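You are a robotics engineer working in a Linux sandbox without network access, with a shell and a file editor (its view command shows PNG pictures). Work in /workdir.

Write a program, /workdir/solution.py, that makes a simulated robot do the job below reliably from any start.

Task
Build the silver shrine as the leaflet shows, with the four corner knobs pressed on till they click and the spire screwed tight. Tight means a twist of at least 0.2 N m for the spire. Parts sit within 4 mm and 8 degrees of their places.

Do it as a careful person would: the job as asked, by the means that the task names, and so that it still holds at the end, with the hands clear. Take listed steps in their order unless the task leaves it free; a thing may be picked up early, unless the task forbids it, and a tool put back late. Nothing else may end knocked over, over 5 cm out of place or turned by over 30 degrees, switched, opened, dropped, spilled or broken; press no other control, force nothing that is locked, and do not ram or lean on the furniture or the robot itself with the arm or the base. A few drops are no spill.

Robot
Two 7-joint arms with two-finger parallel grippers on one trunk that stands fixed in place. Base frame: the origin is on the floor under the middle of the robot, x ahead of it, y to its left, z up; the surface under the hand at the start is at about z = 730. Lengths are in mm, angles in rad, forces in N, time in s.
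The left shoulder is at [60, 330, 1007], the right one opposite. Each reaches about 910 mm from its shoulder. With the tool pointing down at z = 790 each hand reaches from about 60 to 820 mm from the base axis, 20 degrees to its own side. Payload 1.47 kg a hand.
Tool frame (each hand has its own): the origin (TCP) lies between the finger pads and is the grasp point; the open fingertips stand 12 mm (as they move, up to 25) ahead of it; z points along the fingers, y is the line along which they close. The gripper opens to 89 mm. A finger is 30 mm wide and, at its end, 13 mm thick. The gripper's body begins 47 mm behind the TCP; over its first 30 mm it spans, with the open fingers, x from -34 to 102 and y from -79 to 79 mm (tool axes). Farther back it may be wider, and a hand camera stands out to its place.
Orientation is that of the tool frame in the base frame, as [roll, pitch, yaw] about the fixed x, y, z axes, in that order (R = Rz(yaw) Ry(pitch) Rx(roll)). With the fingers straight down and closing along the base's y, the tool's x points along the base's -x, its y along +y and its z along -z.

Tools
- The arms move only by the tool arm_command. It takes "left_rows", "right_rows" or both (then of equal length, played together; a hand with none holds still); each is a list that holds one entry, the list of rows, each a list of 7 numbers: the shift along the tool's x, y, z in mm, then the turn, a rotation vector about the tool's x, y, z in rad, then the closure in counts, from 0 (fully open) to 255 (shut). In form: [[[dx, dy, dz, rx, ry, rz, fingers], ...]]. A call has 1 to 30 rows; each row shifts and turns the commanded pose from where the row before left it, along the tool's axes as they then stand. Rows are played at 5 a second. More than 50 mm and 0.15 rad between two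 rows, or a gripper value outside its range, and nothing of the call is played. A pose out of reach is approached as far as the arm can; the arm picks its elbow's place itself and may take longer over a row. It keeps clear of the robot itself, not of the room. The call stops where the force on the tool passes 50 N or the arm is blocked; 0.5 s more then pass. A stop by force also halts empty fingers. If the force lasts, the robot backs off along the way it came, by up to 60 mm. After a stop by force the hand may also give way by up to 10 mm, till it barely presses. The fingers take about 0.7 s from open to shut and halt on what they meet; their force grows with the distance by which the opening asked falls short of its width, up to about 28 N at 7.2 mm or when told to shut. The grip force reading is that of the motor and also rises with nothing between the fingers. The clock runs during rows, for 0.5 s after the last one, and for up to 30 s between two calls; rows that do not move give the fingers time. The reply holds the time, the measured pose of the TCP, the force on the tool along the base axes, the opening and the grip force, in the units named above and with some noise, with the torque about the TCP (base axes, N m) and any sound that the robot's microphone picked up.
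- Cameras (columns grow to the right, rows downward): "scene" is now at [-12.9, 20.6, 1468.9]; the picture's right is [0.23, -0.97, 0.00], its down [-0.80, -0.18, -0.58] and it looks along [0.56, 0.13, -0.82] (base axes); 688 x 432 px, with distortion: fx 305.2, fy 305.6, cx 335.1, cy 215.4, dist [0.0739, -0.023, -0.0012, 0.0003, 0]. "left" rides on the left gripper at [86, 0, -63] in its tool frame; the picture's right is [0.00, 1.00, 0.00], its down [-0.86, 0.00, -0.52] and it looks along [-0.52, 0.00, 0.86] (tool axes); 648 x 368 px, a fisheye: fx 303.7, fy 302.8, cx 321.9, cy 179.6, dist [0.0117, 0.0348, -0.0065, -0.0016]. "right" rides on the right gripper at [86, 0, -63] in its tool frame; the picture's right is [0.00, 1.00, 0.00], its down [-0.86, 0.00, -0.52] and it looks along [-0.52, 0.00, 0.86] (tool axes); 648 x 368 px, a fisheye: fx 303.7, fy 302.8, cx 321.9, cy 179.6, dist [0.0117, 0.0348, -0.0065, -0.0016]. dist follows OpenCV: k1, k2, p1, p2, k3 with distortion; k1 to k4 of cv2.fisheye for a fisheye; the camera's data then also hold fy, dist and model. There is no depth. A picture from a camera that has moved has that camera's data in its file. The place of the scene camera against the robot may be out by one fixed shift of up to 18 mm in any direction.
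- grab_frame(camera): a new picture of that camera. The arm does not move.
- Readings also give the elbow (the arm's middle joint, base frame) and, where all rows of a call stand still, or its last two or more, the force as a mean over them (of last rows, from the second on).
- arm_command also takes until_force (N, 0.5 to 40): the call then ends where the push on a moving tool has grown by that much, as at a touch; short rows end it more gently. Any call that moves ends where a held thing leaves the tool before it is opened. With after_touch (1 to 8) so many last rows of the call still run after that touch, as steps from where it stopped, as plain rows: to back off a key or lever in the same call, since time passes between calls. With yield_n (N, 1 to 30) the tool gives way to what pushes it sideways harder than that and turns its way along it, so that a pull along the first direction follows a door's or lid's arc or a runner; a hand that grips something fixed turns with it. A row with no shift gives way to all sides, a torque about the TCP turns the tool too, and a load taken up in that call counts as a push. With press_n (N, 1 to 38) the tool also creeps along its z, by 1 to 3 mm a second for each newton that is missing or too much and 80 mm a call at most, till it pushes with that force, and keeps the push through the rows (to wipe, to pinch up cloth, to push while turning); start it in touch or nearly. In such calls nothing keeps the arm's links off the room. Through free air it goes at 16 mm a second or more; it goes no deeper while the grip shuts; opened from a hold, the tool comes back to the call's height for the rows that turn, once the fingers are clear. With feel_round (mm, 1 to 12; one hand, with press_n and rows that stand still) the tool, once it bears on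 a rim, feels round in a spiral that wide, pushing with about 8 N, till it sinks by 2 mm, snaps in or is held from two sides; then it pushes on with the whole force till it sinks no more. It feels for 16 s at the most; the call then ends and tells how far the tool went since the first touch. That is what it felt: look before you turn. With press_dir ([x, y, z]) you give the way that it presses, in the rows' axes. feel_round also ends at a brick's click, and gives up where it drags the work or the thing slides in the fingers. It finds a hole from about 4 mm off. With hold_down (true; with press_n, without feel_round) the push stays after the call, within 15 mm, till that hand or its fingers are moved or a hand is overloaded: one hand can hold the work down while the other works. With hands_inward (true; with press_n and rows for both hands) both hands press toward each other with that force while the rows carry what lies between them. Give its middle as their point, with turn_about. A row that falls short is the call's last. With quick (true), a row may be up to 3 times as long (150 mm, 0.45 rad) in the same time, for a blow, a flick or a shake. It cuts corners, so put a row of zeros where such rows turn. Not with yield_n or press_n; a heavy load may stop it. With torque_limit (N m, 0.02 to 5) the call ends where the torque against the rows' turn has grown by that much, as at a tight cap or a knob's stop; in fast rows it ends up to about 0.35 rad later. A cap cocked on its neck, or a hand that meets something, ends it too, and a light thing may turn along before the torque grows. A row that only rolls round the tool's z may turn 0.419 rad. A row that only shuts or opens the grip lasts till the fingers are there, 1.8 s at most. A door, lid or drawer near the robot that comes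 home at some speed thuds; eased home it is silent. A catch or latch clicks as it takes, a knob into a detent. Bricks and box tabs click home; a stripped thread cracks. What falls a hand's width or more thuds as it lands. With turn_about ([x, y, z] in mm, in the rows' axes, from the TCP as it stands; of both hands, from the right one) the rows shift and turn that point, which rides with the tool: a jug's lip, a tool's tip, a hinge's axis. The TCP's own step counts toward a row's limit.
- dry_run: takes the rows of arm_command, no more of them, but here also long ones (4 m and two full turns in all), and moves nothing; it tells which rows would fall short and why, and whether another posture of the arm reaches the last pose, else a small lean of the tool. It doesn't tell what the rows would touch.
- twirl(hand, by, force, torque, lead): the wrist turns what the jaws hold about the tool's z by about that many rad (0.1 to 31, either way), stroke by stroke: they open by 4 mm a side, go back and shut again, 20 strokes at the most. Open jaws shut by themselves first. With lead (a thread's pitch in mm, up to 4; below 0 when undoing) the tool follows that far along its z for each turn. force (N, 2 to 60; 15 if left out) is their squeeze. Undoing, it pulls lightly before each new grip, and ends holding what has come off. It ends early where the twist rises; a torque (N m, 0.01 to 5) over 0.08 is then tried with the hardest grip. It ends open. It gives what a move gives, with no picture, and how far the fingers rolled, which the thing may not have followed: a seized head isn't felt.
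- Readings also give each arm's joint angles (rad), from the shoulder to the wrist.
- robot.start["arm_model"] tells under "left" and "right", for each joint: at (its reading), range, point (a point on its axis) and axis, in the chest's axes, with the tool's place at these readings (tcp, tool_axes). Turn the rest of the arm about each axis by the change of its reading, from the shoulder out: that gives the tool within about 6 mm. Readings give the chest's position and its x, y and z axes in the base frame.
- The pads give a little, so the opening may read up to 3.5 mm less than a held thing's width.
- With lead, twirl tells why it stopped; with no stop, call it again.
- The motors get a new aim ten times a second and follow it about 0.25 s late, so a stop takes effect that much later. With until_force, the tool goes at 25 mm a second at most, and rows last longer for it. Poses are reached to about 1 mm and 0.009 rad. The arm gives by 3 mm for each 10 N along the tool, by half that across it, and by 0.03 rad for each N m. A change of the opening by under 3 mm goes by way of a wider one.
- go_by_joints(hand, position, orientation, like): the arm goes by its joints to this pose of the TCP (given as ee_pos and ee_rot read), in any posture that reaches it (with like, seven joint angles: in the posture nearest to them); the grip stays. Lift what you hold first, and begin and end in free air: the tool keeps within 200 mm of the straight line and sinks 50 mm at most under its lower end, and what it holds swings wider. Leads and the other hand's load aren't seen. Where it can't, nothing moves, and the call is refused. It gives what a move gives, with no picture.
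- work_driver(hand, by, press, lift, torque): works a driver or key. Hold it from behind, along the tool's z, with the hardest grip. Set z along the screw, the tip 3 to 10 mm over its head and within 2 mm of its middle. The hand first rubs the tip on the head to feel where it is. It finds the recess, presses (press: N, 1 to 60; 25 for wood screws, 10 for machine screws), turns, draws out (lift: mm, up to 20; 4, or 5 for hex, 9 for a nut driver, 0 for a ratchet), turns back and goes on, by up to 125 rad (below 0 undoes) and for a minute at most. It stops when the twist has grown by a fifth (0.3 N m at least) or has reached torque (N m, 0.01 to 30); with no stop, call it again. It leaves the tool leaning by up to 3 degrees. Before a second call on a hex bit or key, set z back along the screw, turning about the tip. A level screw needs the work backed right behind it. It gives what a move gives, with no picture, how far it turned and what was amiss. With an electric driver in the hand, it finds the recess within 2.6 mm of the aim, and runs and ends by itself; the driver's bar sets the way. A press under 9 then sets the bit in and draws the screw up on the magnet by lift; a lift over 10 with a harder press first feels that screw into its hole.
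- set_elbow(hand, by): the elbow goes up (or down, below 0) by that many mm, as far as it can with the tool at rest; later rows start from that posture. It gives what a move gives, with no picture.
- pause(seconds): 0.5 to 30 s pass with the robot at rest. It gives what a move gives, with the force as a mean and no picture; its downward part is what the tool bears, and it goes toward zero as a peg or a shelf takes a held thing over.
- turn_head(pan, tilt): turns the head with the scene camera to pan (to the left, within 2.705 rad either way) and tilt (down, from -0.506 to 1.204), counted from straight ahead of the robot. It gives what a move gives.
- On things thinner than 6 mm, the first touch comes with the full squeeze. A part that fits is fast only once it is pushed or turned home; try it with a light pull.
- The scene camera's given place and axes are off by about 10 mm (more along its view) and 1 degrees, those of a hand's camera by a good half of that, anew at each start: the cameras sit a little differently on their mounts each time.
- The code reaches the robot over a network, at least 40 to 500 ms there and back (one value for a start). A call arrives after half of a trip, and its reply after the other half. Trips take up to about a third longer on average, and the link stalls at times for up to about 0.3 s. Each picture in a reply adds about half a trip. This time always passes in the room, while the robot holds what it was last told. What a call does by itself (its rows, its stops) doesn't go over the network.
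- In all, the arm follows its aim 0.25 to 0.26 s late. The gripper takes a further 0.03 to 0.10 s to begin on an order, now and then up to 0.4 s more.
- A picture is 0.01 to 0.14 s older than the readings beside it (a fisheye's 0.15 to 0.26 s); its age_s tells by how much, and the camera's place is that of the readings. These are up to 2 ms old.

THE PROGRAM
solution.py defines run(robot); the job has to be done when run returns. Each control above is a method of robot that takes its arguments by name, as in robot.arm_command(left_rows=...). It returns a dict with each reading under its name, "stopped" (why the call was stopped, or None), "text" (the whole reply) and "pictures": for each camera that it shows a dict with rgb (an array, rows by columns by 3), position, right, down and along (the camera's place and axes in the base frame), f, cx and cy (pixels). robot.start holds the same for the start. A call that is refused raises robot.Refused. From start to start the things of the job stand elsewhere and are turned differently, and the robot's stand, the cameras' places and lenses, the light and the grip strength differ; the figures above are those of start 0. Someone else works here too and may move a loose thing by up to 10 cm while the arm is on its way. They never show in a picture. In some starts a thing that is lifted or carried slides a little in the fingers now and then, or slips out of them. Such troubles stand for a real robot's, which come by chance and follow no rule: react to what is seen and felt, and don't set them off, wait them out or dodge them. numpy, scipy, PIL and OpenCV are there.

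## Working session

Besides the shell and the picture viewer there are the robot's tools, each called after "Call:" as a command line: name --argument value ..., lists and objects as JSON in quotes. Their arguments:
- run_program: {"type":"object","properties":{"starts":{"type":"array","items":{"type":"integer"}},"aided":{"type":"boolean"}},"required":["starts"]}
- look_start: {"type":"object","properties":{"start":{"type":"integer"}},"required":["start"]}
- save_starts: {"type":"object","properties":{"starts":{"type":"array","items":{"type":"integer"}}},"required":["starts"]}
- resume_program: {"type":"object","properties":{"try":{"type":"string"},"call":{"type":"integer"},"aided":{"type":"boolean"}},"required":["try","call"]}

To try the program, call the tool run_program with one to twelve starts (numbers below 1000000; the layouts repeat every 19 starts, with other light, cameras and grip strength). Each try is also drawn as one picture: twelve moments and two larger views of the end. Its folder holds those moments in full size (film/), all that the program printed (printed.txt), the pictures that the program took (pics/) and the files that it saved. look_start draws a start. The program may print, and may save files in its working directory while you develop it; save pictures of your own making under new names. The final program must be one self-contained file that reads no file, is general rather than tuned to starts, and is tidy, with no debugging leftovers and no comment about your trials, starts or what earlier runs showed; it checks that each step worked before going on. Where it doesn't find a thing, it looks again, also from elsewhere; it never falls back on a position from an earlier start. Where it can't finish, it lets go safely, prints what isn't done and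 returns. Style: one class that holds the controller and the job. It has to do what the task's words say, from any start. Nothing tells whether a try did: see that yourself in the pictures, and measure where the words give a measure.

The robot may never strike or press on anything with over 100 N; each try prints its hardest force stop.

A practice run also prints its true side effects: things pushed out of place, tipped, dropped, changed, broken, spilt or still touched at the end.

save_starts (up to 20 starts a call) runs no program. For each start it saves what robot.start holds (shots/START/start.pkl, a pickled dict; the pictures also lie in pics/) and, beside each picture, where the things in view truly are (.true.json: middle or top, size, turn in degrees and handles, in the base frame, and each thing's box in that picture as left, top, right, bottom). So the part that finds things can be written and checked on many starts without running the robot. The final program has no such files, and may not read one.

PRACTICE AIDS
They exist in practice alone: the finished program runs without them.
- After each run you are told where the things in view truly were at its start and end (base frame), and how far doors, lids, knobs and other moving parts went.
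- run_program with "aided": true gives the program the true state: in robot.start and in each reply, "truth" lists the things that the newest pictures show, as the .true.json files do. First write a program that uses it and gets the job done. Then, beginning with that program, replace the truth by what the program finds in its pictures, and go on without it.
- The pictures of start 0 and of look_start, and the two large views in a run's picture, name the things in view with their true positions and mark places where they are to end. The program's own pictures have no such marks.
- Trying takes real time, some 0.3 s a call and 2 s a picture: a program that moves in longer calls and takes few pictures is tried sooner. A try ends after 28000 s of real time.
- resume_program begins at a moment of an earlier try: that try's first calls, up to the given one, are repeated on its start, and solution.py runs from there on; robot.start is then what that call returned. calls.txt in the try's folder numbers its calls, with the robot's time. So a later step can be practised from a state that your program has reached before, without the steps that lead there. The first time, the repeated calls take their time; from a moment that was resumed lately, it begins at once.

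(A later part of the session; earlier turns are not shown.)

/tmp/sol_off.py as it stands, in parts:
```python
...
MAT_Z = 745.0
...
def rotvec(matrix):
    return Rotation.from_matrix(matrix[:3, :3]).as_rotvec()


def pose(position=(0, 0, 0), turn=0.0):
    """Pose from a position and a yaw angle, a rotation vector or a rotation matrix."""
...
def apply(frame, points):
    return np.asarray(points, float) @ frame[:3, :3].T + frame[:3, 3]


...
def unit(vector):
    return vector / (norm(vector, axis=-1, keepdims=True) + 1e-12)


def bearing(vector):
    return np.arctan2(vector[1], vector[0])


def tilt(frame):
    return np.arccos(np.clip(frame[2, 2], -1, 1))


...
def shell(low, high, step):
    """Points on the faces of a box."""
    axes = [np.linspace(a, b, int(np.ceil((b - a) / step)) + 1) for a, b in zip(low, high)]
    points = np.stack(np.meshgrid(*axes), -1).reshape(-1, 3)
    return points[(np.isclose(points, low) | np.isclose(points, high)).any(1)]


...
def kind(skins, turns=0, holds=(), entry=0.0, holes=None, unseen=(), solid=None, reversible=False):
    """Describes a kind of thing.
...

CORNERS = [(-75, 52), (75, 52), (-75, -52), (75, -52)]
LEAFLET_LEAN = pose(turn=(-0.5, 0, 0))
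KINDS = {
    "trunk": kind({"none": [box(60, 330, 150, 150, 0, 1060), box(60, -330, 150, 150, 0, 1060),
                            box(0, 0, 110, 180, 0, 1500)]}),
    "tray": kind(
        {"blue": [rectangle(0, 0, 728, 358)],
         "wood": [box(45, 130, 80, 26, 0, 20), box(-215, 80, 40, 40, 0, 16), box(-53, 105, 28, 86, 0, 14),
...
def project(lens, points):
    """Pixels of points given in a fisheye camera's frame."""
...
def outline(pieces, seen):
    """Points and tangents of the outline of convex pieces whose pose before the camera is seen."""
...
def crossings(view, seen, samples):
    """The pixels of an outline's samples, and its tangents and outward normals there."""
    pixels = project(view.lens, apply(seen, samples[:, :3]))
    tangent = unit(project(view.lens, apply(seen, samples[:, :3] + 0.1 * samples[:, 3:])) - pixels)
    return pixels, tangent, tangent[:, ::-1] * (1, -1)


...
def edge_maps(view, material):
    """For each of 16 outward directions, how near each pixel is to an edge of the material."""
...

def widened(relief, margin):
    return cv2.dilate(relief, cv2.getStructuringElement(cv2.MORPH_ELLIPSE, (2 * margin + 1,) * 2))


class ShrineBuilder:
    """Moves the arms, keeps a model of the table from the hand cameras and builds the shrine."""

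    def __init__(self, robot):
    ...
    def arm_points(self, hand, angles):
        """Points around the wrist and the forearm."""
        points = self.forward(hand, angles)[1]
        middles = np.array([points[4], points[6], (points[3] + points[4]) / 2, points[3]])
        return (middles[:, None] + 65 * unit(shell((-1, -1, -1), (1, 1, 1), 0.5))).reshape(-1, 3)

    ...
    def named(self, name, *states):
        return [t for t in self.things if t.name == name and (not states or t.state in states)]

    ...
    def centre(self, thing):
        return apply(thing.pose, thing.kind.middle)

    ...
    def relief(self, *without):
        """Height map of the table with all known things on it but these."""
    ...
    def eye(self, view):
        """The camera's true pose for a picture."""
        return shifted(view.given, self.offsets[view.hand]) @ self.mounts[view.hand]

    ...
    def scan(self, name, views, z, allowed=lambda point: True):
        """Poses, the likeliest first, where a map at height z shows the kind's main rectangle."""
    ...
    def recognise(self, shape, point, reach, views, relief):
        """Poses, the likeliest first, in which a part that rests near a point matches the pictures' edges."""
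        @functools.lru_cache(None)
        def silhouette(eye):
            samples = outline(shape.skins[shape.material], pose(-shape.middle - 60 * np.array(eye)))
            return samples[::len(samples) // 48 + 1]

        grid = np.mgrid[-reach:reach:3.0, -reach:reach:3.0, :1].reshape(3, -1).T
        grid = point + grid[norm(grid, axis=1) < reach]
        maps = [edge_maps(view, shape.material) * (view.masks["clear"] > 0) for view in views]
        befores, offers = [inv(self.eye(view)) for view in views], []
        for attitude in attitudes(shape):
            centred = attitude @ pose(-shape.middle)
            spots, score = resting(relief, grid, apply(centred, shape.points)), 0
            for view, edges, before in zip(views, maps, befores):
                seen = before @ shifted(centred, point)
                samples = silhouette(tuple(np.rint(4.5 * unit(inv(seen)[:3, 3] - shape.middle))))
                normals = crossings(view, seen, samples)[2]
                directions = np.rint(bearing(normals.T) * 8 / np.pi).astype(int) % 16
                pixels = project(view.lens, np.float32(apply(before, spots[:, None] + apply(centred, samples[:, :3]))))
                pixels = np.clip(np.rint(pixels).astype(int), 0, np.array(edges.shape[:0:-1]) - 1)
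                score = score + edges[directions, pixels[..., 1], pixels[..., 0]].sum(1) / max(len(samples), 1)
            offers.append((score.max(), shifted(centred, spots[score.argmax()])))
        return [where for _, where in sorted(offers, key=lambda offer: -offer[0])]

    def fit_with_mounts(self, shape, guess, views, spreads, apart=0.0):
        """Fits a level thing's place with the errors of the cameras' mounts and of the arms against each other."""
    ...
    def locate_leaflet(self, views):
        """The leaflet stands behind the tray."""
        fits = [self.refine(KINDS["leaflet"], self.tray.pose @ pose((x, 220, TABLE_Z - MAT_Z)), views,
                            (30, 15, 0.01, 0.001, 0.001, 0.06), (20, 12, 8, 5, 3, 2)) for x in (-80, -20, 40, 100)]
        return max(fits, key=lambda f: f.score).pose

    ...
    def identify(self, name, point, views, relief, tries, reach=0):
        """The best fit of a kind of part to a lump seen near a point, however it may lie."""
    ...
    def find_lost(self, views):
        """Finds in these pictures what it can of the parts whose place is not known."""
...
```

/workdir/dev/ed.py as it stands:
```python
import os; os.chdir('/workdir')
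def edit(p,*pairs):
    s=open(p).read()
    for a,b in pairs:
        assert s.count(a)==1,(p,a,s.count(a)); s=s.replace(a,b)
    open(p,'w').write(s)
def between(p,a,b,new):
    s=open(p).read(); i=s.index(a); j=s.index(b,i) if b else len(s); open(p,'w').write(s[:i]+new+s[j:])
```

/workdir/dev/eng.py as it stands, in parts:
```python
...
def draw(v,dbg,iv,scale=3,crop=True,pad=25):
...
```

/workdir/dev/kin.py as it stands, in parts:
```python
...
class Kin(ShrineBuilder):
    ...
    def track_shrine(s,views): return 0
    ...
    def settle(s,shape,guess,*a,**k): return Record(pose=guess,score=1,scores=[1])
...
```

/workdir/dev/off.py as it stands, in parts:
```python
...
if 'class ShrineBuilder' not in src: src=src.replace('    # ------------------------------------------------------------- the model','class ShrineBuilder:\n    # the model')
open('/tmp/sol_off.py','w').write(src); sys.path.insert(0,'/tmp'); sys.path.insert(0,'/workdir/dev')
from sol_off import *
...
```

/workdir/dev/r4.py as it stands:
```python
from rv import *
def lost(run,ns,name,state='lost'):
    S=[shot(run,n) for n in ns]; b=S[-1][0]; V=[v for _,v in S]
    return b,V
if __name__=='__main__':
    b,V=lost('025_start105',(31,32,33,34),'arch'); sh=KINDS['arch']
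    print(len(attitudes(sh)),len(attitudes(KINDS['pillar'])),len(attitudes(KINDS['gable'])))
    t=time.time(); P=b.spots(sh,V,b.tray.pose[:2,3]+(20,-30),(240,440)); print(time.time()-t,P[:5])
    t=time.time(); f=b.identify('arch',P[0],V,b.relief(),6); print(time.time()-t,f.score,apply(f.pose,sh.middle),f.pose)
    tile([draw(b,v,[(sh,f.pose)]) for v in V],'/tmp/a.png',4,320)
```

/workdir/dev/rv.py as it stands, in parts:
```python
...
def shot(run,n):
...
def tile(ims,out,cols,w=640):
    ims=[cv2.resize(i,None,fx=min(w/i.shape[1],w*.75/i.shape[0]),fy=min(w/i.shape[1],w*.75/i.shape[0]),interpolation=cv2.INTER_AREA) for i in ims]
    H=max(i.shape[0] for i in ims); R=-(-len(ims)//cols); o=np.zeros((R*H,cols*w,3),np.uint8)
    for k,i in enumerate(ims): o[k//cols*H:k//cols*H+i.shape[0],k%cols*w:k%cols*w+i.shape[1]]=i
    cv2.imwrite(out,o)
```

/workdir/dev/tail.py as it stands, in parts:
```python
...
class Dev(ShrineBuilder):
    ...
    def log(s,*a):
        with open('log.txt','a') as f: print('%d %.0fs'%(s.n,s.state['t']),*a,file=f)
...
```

```bash
cd /workdir; echo == 122; grep -v -E "glance|track" runs/026_start122/log.txt | cut -c1-170 | sed 's/cpu.*real/r/' | sed -n '4,16p;30,75p'; echo == 124;  grep -A60 -B5 -m1 "did not come up" runs/026_start124/log.txt | grep -v -E "glance|track" | cut -c1-170 | sed 's/cpu.*real/r/'
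```

```text
== 122
93 152s found p27 canopy [484 279 745] t0; cushion [711 290 746] t0; dome [579 419 746] t0; spire [678 430 754] t141; knob [ 610 -337  745] t137; knob [403 -82 768] t141;
93 152s PLAN arch left cost 1.1 lean 0.00 spare 18 [682   8 765] t0 -> [ 0. 52.]  r 482
101 192s   inspect p29 True 0.43 [0.30 0.47] moved [ 0.5 -0.2  0. ] t0 TRUE [0.1 0.8 0.8] t0
124 224s   sink False [ 1.2  0.5 16.8] calls 8 w 4.2 held TRUE [ 0.1 -0.7 16.7] t1
137 244s   sink False [ 0.1 -0.4 22.1] calls 1 w 4.2 held TRUE [-0.2  0.1 21.9] t1
149 264s   sink False [ 0.7 -0.8 33.8] calls 1 w 4.2 held TRUE [ 0.5  0.7 22.7] t0
150 265s TROUBLE the arch did not go into its place
168 296s examine p37 arch loose 0.34 [682   8 765] t0 moved [ -0.4  -0.1 -22.8] TRUE [-0.5  0.4  0.3] t0
168 296s PLAN arch left cost 1.3 lean 0.00 spare 18 [682   8 765] t0 -> [ 0. 52.]  r 715
179 343s   inspect p40 True 0.38 [0.31 0.30 0.42] moved [ 0.4 -0.4  0.7] t0 TRUE [-0.2  0.2  1.1] t0
198 371s   sink True [-0.2 -0.3  0.5] calls 6 w 4.1 held TRUE [ 0.  -1.   0.4] t0
207 383s PLAN seat left cost 1.8 lean 0.00 spare 18 [632 268 761] t0 -> [0. 8.]  r 789
215 400s   inspect p44 True 0.24 [0.31 0.17] moved [ 0.4 -0.6 -0. ] t0 TRUE [-0.1  0.3 -0. ] t0
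410 696s   sink True [ 0.1  0.3 -0.5] calls 6 w 4.3 held TRUE [-0.1  0.8 -0. ] t0
419 710s PLAN railing left cost 1.0 lean 0.00 spare 18 [ 492 -132  765] t0 -> [75.  0.]  r 1115
429 732s   inspect p68 True 0.44 [0.37 0.49] moved [ 0.  -0.6  0. ] t0 TRUE [-0.3  0.3  0. ] t0
441 747s STOP arm_command stopped in row 1 (left hand): the held thing left the tool; the commanded pose is now the measured one
441 747s TROUBLE the left hand was stopped on its way: stopped in row 1 (left hand): the held thing left the tool; the commanded pose is now the measured one
456 775s found p72 railing [ 474 -131  764] t125;
466 823s examine p75 railing loose 0.27 [ 474 -131  764] t125 moved [-0.3 -0.  -0.4] TRUE [-1.2  0.7  0.3] t126
466 823s PLAN railing left cost 8.4 lean -1.57 spare 18 [ 474 -131  764] t125 -> [75.  0.] HANDOVER r 2299
481 879s   inspect p78 True 0.33 [0.19 0.41 0.40] moved [-0.8 -0.4  1.2] t126 TRUE [-1.9  0.3  1.4] t126
493 894s   close False 89.1
494 897s TROUBLE the railing could not be gripped
506 925s examine p81 railing loose 0.30 [ 474 -159  765] t127 moved [  0.5 -26.9  -0.5] TRUE [-1.4  0.4 -0.1] t127
506 925s PLAN railing right cost 9.3 lean -1.57 spare 18 [ 474 -159  765] t127 -> [75.  0.] HANDOVER r 2614
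517 970s   inspect p84 True 0.28 [0.13 0.33 0.36] moved [-0.4  0.1  0.8] t129 TRUE [-1.7  0.5  0.6] t127
527 984s   close False 88.9
528 987s TROUBLE the railing could not be gripped
538 1002s examine p87 railing loose 0.30 [ 477 -162  764] t128 moved [ 3.4 -3.3 -1.1] TRUE [-1.3  0.2 -1.5] t130
538 1002s PLAN railing left cost 11.6 lean -1.57 spare 18 [ 477 -162  764] t128 -> [75.  0.] HANDOVER r 2774
551 1056s   inspect p90 True 0.39 [0.36 0.43 0.40] moved [-1.  -0.1  2.1] t131 TRUE [-2.1  0.1  0.4] t130
563 1072s   close False 88.5
564 1075s TROUBLE the railing could not be gripped
576 1103s examine p93 railing loose 0.31 [ 476 -185  766] t130 moved [  0.5 -22.9  -0.5] TRUE [-1.6  0.1 -0.1] t131
576 1103s PLAN railing left cost 11.8 lean -1.57 spare 18 [ 476 -185  766] t130 -> [75.  0.] HANDOVER r 2904
589 1156s   inspect p96 True 0.41 [0.38 0.43 0.41] moved [-0.3 -0.   0.6] t131 TRUE [-1.8  0.1  0.4] t131
598 1167s STOP arm_command stopped in row 1 (left hand): the force on the tool passed its limit at 50 N (the readings are from after the stop); the commanded pose is n
601 1171s   close False 88.6
602 1174s TROUBLE the railing could not be gripped
614 1202s examine p99 railing lost 0.14 [ 476 -185  766] t131 moved [0. 0. 0.] TRUE? [([458.0, -246.0, 747.0], 90), ([511.0, 128.0, 788.0], 0)]
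614 1202s TROUBLE the railing was not found
627 1253s found p103 railing [ 465 -246  748] t90;
637 1302s examine p106 railing loose 0.27 [ 465 -245  749] t91 moved [0.2 0.4 0.1] TRUE [-0.3  0.8  1.5] t90
637 1302s TROUBLE there is no way to bring the railing to its place
646 1348s examine p109 railing loose 0.27 [ 465 -245  748] t91 moved [ 0.1 -0.  -0.2] TRUE [-0.2  0.7  1.3] t90
646 1348s LookupError('no plan')
646 1348s END r 3265
== 124
464 698s   sink True [ 1.1 -0.7  2.9] calls 6 w 18.9 held TRUE [0.7 0.1 2.9] t0
474 710s PLAN pillar right cost 0.4 lean 0.00 spare 18 [ 573 -162  765] t0 -> [75. 52.]  r 1132
484 730s   inspect p70 True 0.28 [0.25 0.30] moved [-0.1 -0.6 -0. ] t0 TRUE [0.7 0.3 0.4] t0
496 745s TROUBLE the pillar did not come up
511 768s found p74 pillar [ 270 -283  743] t92;
523 817s examine p77 pillar lost 0.09 [ 270 -283  743] t92 moved [0. 0. 0.] TRUE? []
523 817s PLAN pillar right cost 0.1 lean 0.00 spare 18 [ 573 -217  765] t0 -> [ 75. -52.]  r 1981
531 858s   inspect p79 True 0.26 [0.31 0.21] moved [-0.4 -0.8 -0. ] t0 TRUE [0.4 0.2 0.5] t0
553 886s   sink True [0.6 0.6 0.7] calls 6 w 18.7 held TRUE [-0.3 -0.8  0.1] t1
576 918s found p85 pillar MISSING;
604 958s found p91 pillar [171 121 774] t110;
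617 1010s examine p94 pillar lost 0.15 [171 121 774] t110 moved [0. 0. 0.] TRUE? []
617 1010s TROUBLE the pillar was not found
631 1062s found p98 pillar MISSING;
653 1126s found p104 pillar MISSING;
653 1126s TROUBLE the pillar was not found
666 1178s found p107 pillar MISSING;
688 1239s found p113 pillar MISSING;
688 1239s TROUBLE the pillar was not found
704 1294s found p117 pillar MISSING;
726 1355s found p123 pillar [210 -82 737] t90;
736 1402s examine p126 pillar loose 0.15 [198 -42 736] t90 moved [-11.6  39.9  -0.9] TRUE? []
736 1402s TROUBLE there is no way to bring the pillar to its place
745 1448s examine p129 pillar lost 0.14 [198 -42 736] t90 moved [0. 0. 0.] TRUE? []
745 1448s TROUBLE the pillar was not found
759 1500s found p133 pillar MISSING;
783 1564s found p139 pillar MISSING;
783 1564s TROUBLE the pillar was not found
797 1614s found p143 pillar MISSING;
821 1680s found p149 pillar [253 337 739] t89;
834 1730s examine p152 pillar lost 0.09 [253 337 739] t89 moved [0. 0. 0.] TRUE? []
834 1730s TROUBLE the pillar was not found
848 1781s found p156 pillar [227 -57 793] t119;
860 1838s examine p159 pillar lost 0.13 [227 -57 793] t119 moved [0. 0. 0.] TRUE? []
860 1838s TROUBLE the pillar was not found
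874 1889s found p163 pillar [ 573 -162  765] t0;
884 1936s examine p166 pillar loose 0.31 [ 573 -162  764] t0 moved [ 0.2 -0.2 -1. ] TRUE [ 0.1  0.6 -0.6] t0
884 1936s PLAN pillar right cost 0.2 lean 0.00 spare 18 [ 573 -162  764] t0 -> [75. 52.]  r 5686
894 1978s   inspect p169 True 0.30 [0.33 0.39 0.18] moved [-0.  -0.2 -0.1] t0 TRUE [ 0.   0.5 -0.8] t0
908 1995s HEARD thud
908 1995s STOP go_by_joints stopped (right hand): the held thing left the tool; the commanded pose is now the measured one
908 1995s TROUBLE the right hand was stopped on its way: stopped (right hand): the held thing left the tool; the commanded pose is now the measured one
923 2019s found p173 pillar MISSING;
947 2084s found p179 pillar [451 417 755] t89;
961 2134s examine p182 pillar lost 0.13 [451 417 755] t89 moved [0. 0. 0.] TRUE? []
961 2134s TROUBLE the pillar was not found
963 2171s END r 6079
```

```bash
cd /workdir; ls runs/026_start128 | grep -v -E "^p[0-9]|^snap"; sed -n '425,436p' runs/026_start128/calls.txt | cut -c1-420; echo; sed -n '318,327p' runs/026_start126/calls.txt | cut -c1-420
```

```text
calls.txt
film
film.png
log.txt
pics
printed.txt
solution.py
425 740.6 s arm_command
426 741.5 s arm_command
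427 742.4 s arm_command
428 743.3 s arm_command
429 744.2 s arm_command
430 745.5 s arm_command
431 746.7 s pause
432 748.4 s arm_command
433 749.5 s arm_command
434 751.0 s arm_command
435 752.3 s pause
436 754.0 s arm_command

318 538.9 s arm_command
319 539.7 s arm_command
320 540.6 s arm_command
321 541.4 s arm_command
322 542.6 s arm_command
323 543.8 s pause
324 545.4 s arm_command
325 546.5 s arm_command
326 547.9 s arm_command
327 549.0 s pause
```

```bash
cd /workdir; export OMP_NUM_THREADS=1 OPENBLAS_NUM_THREADS=1; PYTHONPATH=dev python3 - <<'E'
from ed import *
edit('src/c_see.py',('''        @functools.lru_cache(None)
        def silhouette(eye):
            samples = outline(shape.skins[shape.material], pose(-shape.middle - 60 * np.array(eye)))
            return samples[::len(samples) // 48 + 1]

''',''),
('''befores, offers = [inv(self.eye(view)) for view in views], []''','''befores, outlines, offers = [inv(self.eye(view)) for view in views], {}, []'''),
('''                samples = silhouette(tuple(np.rint(4.5 * unit(inv(seen)[:3, 3] - shape.middle))))
''','''                side = tuple(np.rint(5 * unit(inv(seen)[:3, 3] - shape.middle)))
                if side not in outlines:
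                    samples = outline(shape.skins[shape.material], seen)
                    outlines[side] = samples[::len(samples) // 48 + 1]
                samples = outlines[side]
'''))
E
cd dev; python3 -m cProfile -o /tmp/prof kin.py 3 | cut -c1-50; python3 -c "
import pstats; pstats.Stats('/tmp/prof').sort_stats('cumtime').print_stats(32)" | cut -c1-150 | sed 's/\/tmp\/sol_off.py//' | tail -36; nproc; lscpu | grep -E "Model name|Flags" | cut -c1-200
```

```text
3 121s arcR0.4 seaL0.8 cusL2.8 vasL0.0(5s) vasR0.9

   ncalls  tottime  percall  cumtime  percall filename:lineno(function)
    513/1    0.013    0.000  123.951  123.951 {built-in method builtins.exec}
        1    0.000    0.000  123.951  123.951 kin.py:1(<module>)
        1    0.000    0.000  120.694  120.694 :1608(run)
       11    0.000    0.000  120.396   10.945 kin.py:45(mount)
       11    0.001    0.000  120.396   10.945 :1586(mount)
       20    0.001    0.000  120.394    6.020 :1554(advance)
       20    0.001    0.000   60.797    3.040 kin.py:37(plan)
       20    0.060    0.003   60.796    3.040 :1326(plan)
       20    0.170    0.008   60.736    3.037 :1226(plan_carry)
      298    0.247    0.001   59.922    0.201 :1208(rate)
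      529    0.010    0.000   55.183    0.104 :513(widened)
      529   55.151    0.104   55.151    0.104 {dilate}
      102    0.093    0.001   41.396    0.406 :688(follow)
      102    0.686    0.007   40.199    0.394 :660(route)
       42    0.035    0.001   40.129    0.955 :952(look_at)
     8007    0.558    0.000   36.545    0.005 :1185(strain)
       20    0.005    0.000   32.212    1.611 :1341(inspect)
     4060    3.368    0.001   28.229    0.007 :580(posture)
       20    0.001    0.000   25.841    1.292 :1536(carry)
       51    0.001    0.000   20.709    0.406 :678(travel)
       21    0.000    0.000   16.363    0.779 :1074(measure_shrine)
       50    0.198    0.004   15.969    0.319 :940(viewpoint)
    30574    6.790    0.000   14.684    0.000 :569(forward)
    10166    0.564    0.000   13.514    0.001 :604(arm_points)
       55    0.008    0.000   12.267    0.223 :1203(reliefs)
42940/35248    0.087    0.000    9.677    0.000 {built-in method builtins.min}
    11514    0.063    0.000    9.600    0.001 :1217(<genexpr>)
     7676    4.097    0.001    9.537    0.001 :1172(crowding)
    17627    2.951    0.000    9.514    0.001 :48(rotvec)
       20    0.001    0.000    9.161    0.458 :1450(put)
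    10553    0.875    0.000    7.824    0.001 :148(shell)
      396    0.009    0.000    6.412    0.016 {built-in method builtins.all}


1bash: lscpu: command not found
```

```bash
cd /workdir; export OMP_NUM_THREADS=1 OPENBLAS_NUM_THREADS=1; PYTHONPATH=dev python3 - <<'E'
from ed import *
between('src/a_head.py','def widened(relief, margin):',None,'''def widened(relief, margin):
    square = round(0.45 * margin)
    return cv2.dilate(cv2.dilate(relief, np.ones((2 * square + 1,) * 2)),
                      cv2.getStructuringElement(cv2.MORPH_CROSS, (3, 3)), iterations=margin - square)


''')
edit('src/a_head.py',('return Rotation.from_matrix(matrix[:3, :3]).as_rotvec()','return cv2.Rodrigues(np.array(matrix[:3, :3]))[0][:, 0]'),
('CORNERS = [','BALL = unit(shell((-1, -1, -1), (1, 1, 1), 0.5))\nCORNERS = ['))
edit('src/b_move.py',('65 * unit(shell((-1, -1, -1), (1, 1, 1), 0.5)))','65 * BALL)'))
E
cat > dev/pf.py <<'E'
from rv import *
import cProfile,pstats
def T(tag,f):
    t=time.time(); r=f(); print(tag,'%.2f'%(time.time()-t)); return r
S=[shot('026_start125',n) for n in range(1,28)]; V=[v for _,v in S]; b=shot('026_start125',28)[0]
for t in b.things:
    if t.state=='seen' or t.name=='canopy': t.state='lost'
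pr=cProfile.Profile(); pr.enable()
T('tray',lambda:[b.fit_with_mounts(KINDS["tray"], g, V[:6], (16, 10, 6, 4, 2.5, 1.5)) for g in b.scan("tray", V[:6], MAT_Z)[:2]])
T('leaflet',lambda:b.locate_leaflet(V[:6]))
T('cal',lambda:b.fit_with_mounts(KINDS["platform"], b.platform.pose, V[6:], (14, 9, 6, 4, 2.5, 1.5, 1.2, 1.2), 1))
T('find',lambda:b.find_lost(V))
print([(t.name,np.round(b.centre(t)),int(np.degrees(tilt(t.pose)))) for t in b.things if t.state in('seen','loose')])
b,v=shot('026_start125',31); T('track',lambda:b.track_shrine([v]))
b,v=shot('026_start125',99); VV=[shot('026_start125',n)[1] for n in (98,99,100)]; p=b.named('knob')[1]
f=T('ident',lambda:b.identify('knob',np.array([563,-230,760.]),VV,b.relief(*b.named('knob')),6)); print(f.score,f.pose[:3,3],tilt(f.pose))
T('read',lambda:shot('026_start125',99))
pr.disable(); pstats.Stats(pr).sort_stats('tottime').print_stats(14)
E
cd dev; python3 pf.py | cut -c1-330 | sed 's/\/tmp\/sol_off.py//' | grep -v '^$'; python3 kin.py 3 | cut -c1-400
```

```text
tray 3.97
leaflet 2.04
cal 2.84
find 0.00
[('platform', array([418.,   7., 764.]), 0)]
track 0.93
ident 3.40
0.28868139565542283 [ 562.44 -229.78  745.5 ] 9.586416275014658e-06
read 0.07
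         844416 function calls (844358 primitive calls) in 13.626 seconds
   Ordered by: internal time
   List reduced from 380 to 14 due to restriction <14>
   ncalls  tottime  percall  cumtime  percall filename:lineno(function)
      759    1.880    0.002    5.667    0.007 :439(find_edges)
    16198    1.580    0.000    1.580    0.000 {method 'reduce' of 'numpy.ufunc' objects}
     3967    1.505    0.000    1.505    0.000 {remap}
      139    0.934    0.007    0.934    0.007 {filter2D}
       26    0.749    0.029    9.616    0.370 :785(fit)
     3036    0.686    0.000    1.894    0.001 :447(<genexpr>)
     3067    0.645    0.000    0.645    0.000 :363(project)
        3    0.620    0.207    1.653    0.551 :468(edge_maps)
      747    0.558    0.001    1.421    0.002 :407(outline)
    11867    0.292    0.000    0.292    0.000 {method 'astype' of 'numpy.ndarray' objects}
     3967    0.288    0.000    2.058    0.001 :372(sample)
    12652    0.207    0.000    0.207    0.000 {Rodrigues}
    17955    0.165    0.000    0.554    0.000 :52(pose)
3 45s arcR0.4 seaL1.2 cusL2.8 vasL0.3 vasR1.1 raiR0.7 raiR0.8 pilL0.3 pilR0.4 pilR0.4 pilR0.2 canR0.5 knoL1.2(9s) knoR1.6 knoR1.8 knoR5.3/-0.40 gabR1.9 gabR1.9 domL0.9 spiR0.4 brace [ 0.3 -0.3 -0.   2.7  1.3  0.9  0.9]
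```

```bash
cd /workdir/dev; export OMP_NUM_THREADS=1 OPENBLAS_NUM_THREADS=1; python3 -c "
from rv import *
ims=[]
for n in (73,74,76,77,78,104,105,106,68):
    b,v=shot('026_start122',n); r=[t for t in b.named('railing') if t.state!='mounted'][0]
    if n>100: r=[t for t in shot('026_start122',107)[0].named('railing') if t.state!='mounted'][0]
    ims.append(draw(b,v,[(r.kind,r.pose)],scale=4,pad=22))
tile(ims,'/tmp/a.png',3,430)
"
```

```text
(no output)
```

View /tmp/a.png

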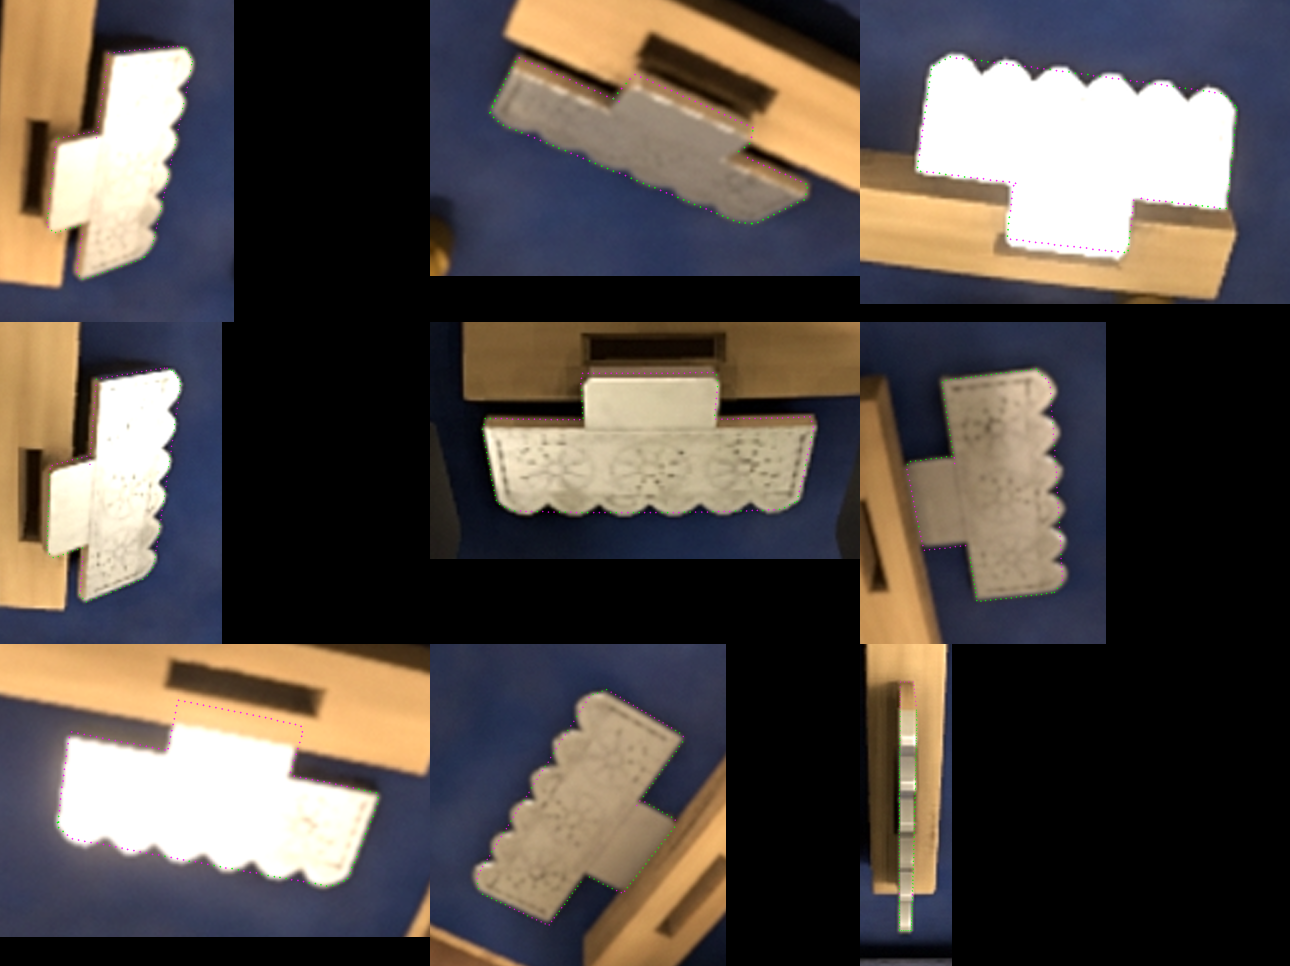

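```bash
cd /workdir/dev; export OMP_NUM_THREADS=1 OPENBLAS_NUM_THREADS=1; python3 -c "
from rv import *
ims=[shot('026_start124',n)[1].rgb[...,::-1] for n in (71,73,170,171,172,173)]
tile(ims,'/tmp/a.png',2,648)
print([ (t['centre'],t['tilt']) for t in shot('026_start124',172)[0].state['truth'] if t['name']=='pillar'])
"
```

```text
[([445.0, 20.0, 836.0], 0), ([456.0, 123.0, 836.0], 0), ([437.0, 0.0, 807.0], 32), ([307.0, 140.0, 836.0], 0)]
```

View /tmp/a.png

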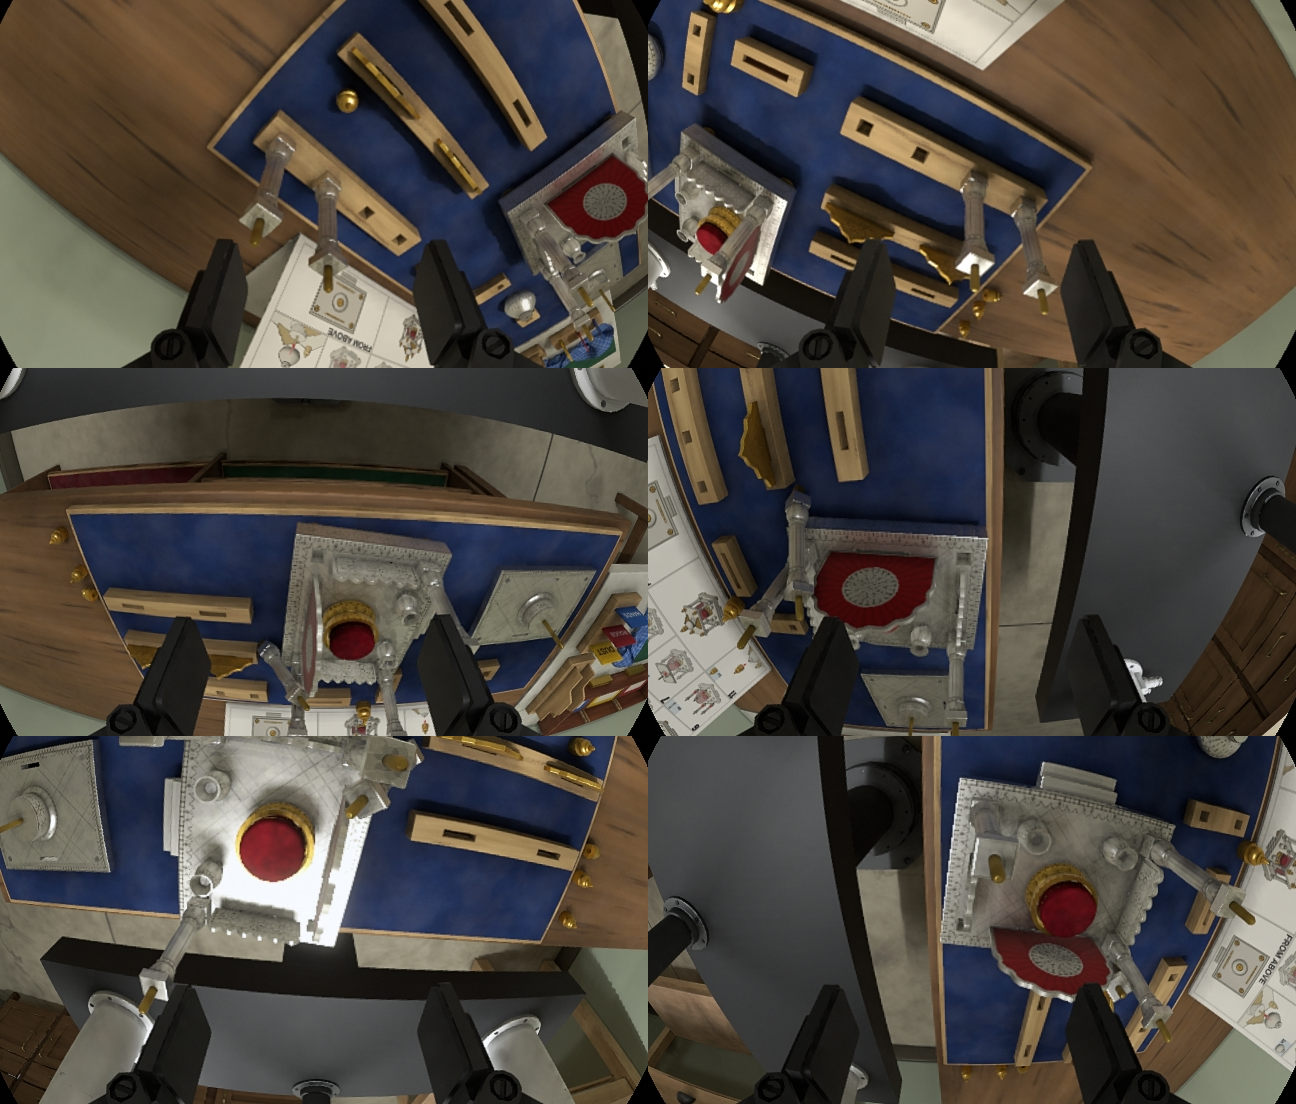

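```bash
cd /workdir/dev; export OMP_NUM_THREADS=1 OPENBLAS_NUM_THREADS=1; cat > r5.py <<'E'
from r4 import *
def hide_known(b,v,mat):
    E=edge_maps(v,mat).copy(); before=inv(b.eye(v))
    for t in b.things:
        if t.state in('held','lost') or mat not in t.kind.skins: continue
        seen=before@t.pose
        if apply(seen,t.kind.middle)[2]<20: continue
        S=outline(t.kind.skins[mat],seen); px,_,n=crossings(v,seen,S); D=np.rint(bearing(n.T)*8/np.pi).astype(int)
        for p,d in zip(px,D):
            for k in(-1,0,1): cv2.circle(E[(d+k)%16],(int(p[0]),int(p[1])),4,0,-1)
    v.edges[mat]=E
for run,ns,name,true in (('026_start124',(170,171,172,173),'pillar',(437,0,807)),('026_start124',(71,72,73,74),'pillar',(573,-163,820))):
    b,V=lost(run,ns,name); sh=KINDS[name]; p=b.named(name,'lost')[0]; c=b.centre(p); R=b.relief(); print('drop at',c)
    for hide in (0,1):
        if hide:
            for v in V: hide_known(b,v,'silver')
        t=time.time(); G=b.recognise(sh,np.r_[c[:2],790],90,V,R); t=time.time()-t
        print(' hide',hide,'%.0fs'%t,[(i,int(norm(apply(g,sh.middle)-true))) for i,g in enumerate(G[:200]) if norm(apply(g,sh.middle)-true)<12][:5])
        F=[b.settle(sh,g,V,R) for g in G[:6]]; print('   ',['%.2f d%d t%d'%(f.score,norm(apply(f.pose,sh.middle)-true),np.degrees(tilt(f.pose))) for f in F])
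E
python3 r5.py
```

```text
drop at [295.63  35.66 965.52]
 hide 0 78s []
    ['0.13 d78 t88', '0.12 d80 t89', '0.10 d112 t70', '0.07 d106 t118', '0.11 d79 t86', '0.12 d64 t95']
 hide 1 81s []
    ['0.04 d198 t30', '0.03 d199 t143', '0.05 d85 t70', '0.06 d137 t17', '0.04 d83 t39', '0.05 d77 t41']
drop at [ 572.38 -163.39  863.93]
 hide 0 81s [(8, 10), (34, 10), (36, 8), (44, 9), (57, 10)]
    ['0.19 d9 t0', '0.19 d11 t179', '0.10 d13 t9', '0.19 d12 t179', '0.12 d11 t4', '0.09 d16 t8']
 hide 1 75s [(8, 10), (27, 8), (28, 10), (42, 9), (45, 11)]
    ['0.19 d9 t0', '0.19 d11 t179', '0.10 d13 t9', '0.19 d12 t179', '0.12 d11 t4', '0.19 d11 t179']
```

```bash
cd /workdir/dev; export OMP_NUM_THREADS=1 OPENBLAS_NUM_THREADS=1; grep -E "PLAN|track" ../runs/026_start125/log.txt | awk '{print $3,$4,$5}' | head -24 | tr '\n' ';'; cat > r6.py <<'E'
from rv import *
def diff(b,old,new,z=770):
    r,c=np.indices(new.rgb.shape[:2]); L=new.lens
    xy=np.stack([(c-L[2])/L[0],(r-L[3])/L[1]],-1); a=norm(xy,axis=-1,keepdims=True)+1e-9
    ray=np.concatenate([xy/a*np.sin(a),np.cos(a)],-1)*300
    flow=project(L,apply(inv(b.eye(old))@b.eye(new),ray))-project(L,ray)
    A=cv2.remap(old.rgb,np.float32(np.stack([c,r],-1)+flow),None,cv2.INTER_LINEAR)
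    A,B=(np.log(cv2.GaussianBlur(np.float32(i),(0,0),1.0)+20) for i in (A,new.rgb))
    d=A-B; d-=np.median(d,(0,1)); return norm(d,axis=-1)
if __name__=='__main__':
  ims=[]
  for run,a,c in eval(sys.argv[1]):
    b,old=shot(run,a); b,new=shot(run,c); print(old.hand,new.hand,(inv(old.given)@new.given)[:3,3])
    d=diff(b,old,new); ims+=[new.rgb[...,::-1],cv2.cvtColor(np.uint8(np.clip(d*500,0,255)),cv2.COLOR_GRAY2BGR)]
  tile(ims,'/tmp/a.png',2,648)
E
for s in 121 128; do grep -E "PLAN|track" ../runs/026_start$s/log.txt | awk '{print $4,$5}' | head -20 | tr '\n' ';'; echo; done
```

```text
PLAN arch right;track p32 True;PLAN seat left;track p36 True;PLAN cushion left;track p44 True;PLAN vase right;track p48 True;PLAN vase left;track p52 True;PLAN railing right;track p56 True;PLAN railing left;track p60 True;PLAN pillar right;track p64 True;PLAN pillar right;track p68 True;PLAN pillar right;track p72 True;PLAN pillar right;track p76 True;PLAN canopy left;track p78 True;arch right;p32 True;seat left;p37 True;p38 True;cushion right;p46 True;vase left;p50 True;vase right;p54 True;railing right;p58 True;railing right;p62 True;pillar right;p66 True;pillar right;p70 True;pillar right;
arch right;p31 True;seat left;p35 True;cushion left;p43 True;vase left;p47 True;vase left;p51 True;railing right;p55 True;railing left;p59 True;pillar left;p63 True;pillar right;pillar right;p76 True;pillar right;
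```

```bash
cd /workdir/dev; export OMP_NUM_THREADS=1 OPENBLAS_NUM_THREADS=1; python3 r6.py "[('026_start128',47,51),('026_start121',54,58),('026_start121',62,66)]"
```

```text
left left [-0.59  0.57 -0.2 ]
right right [-0.08  1.84 -0.49]
right right [0.17 0.1  0.3 ]
```

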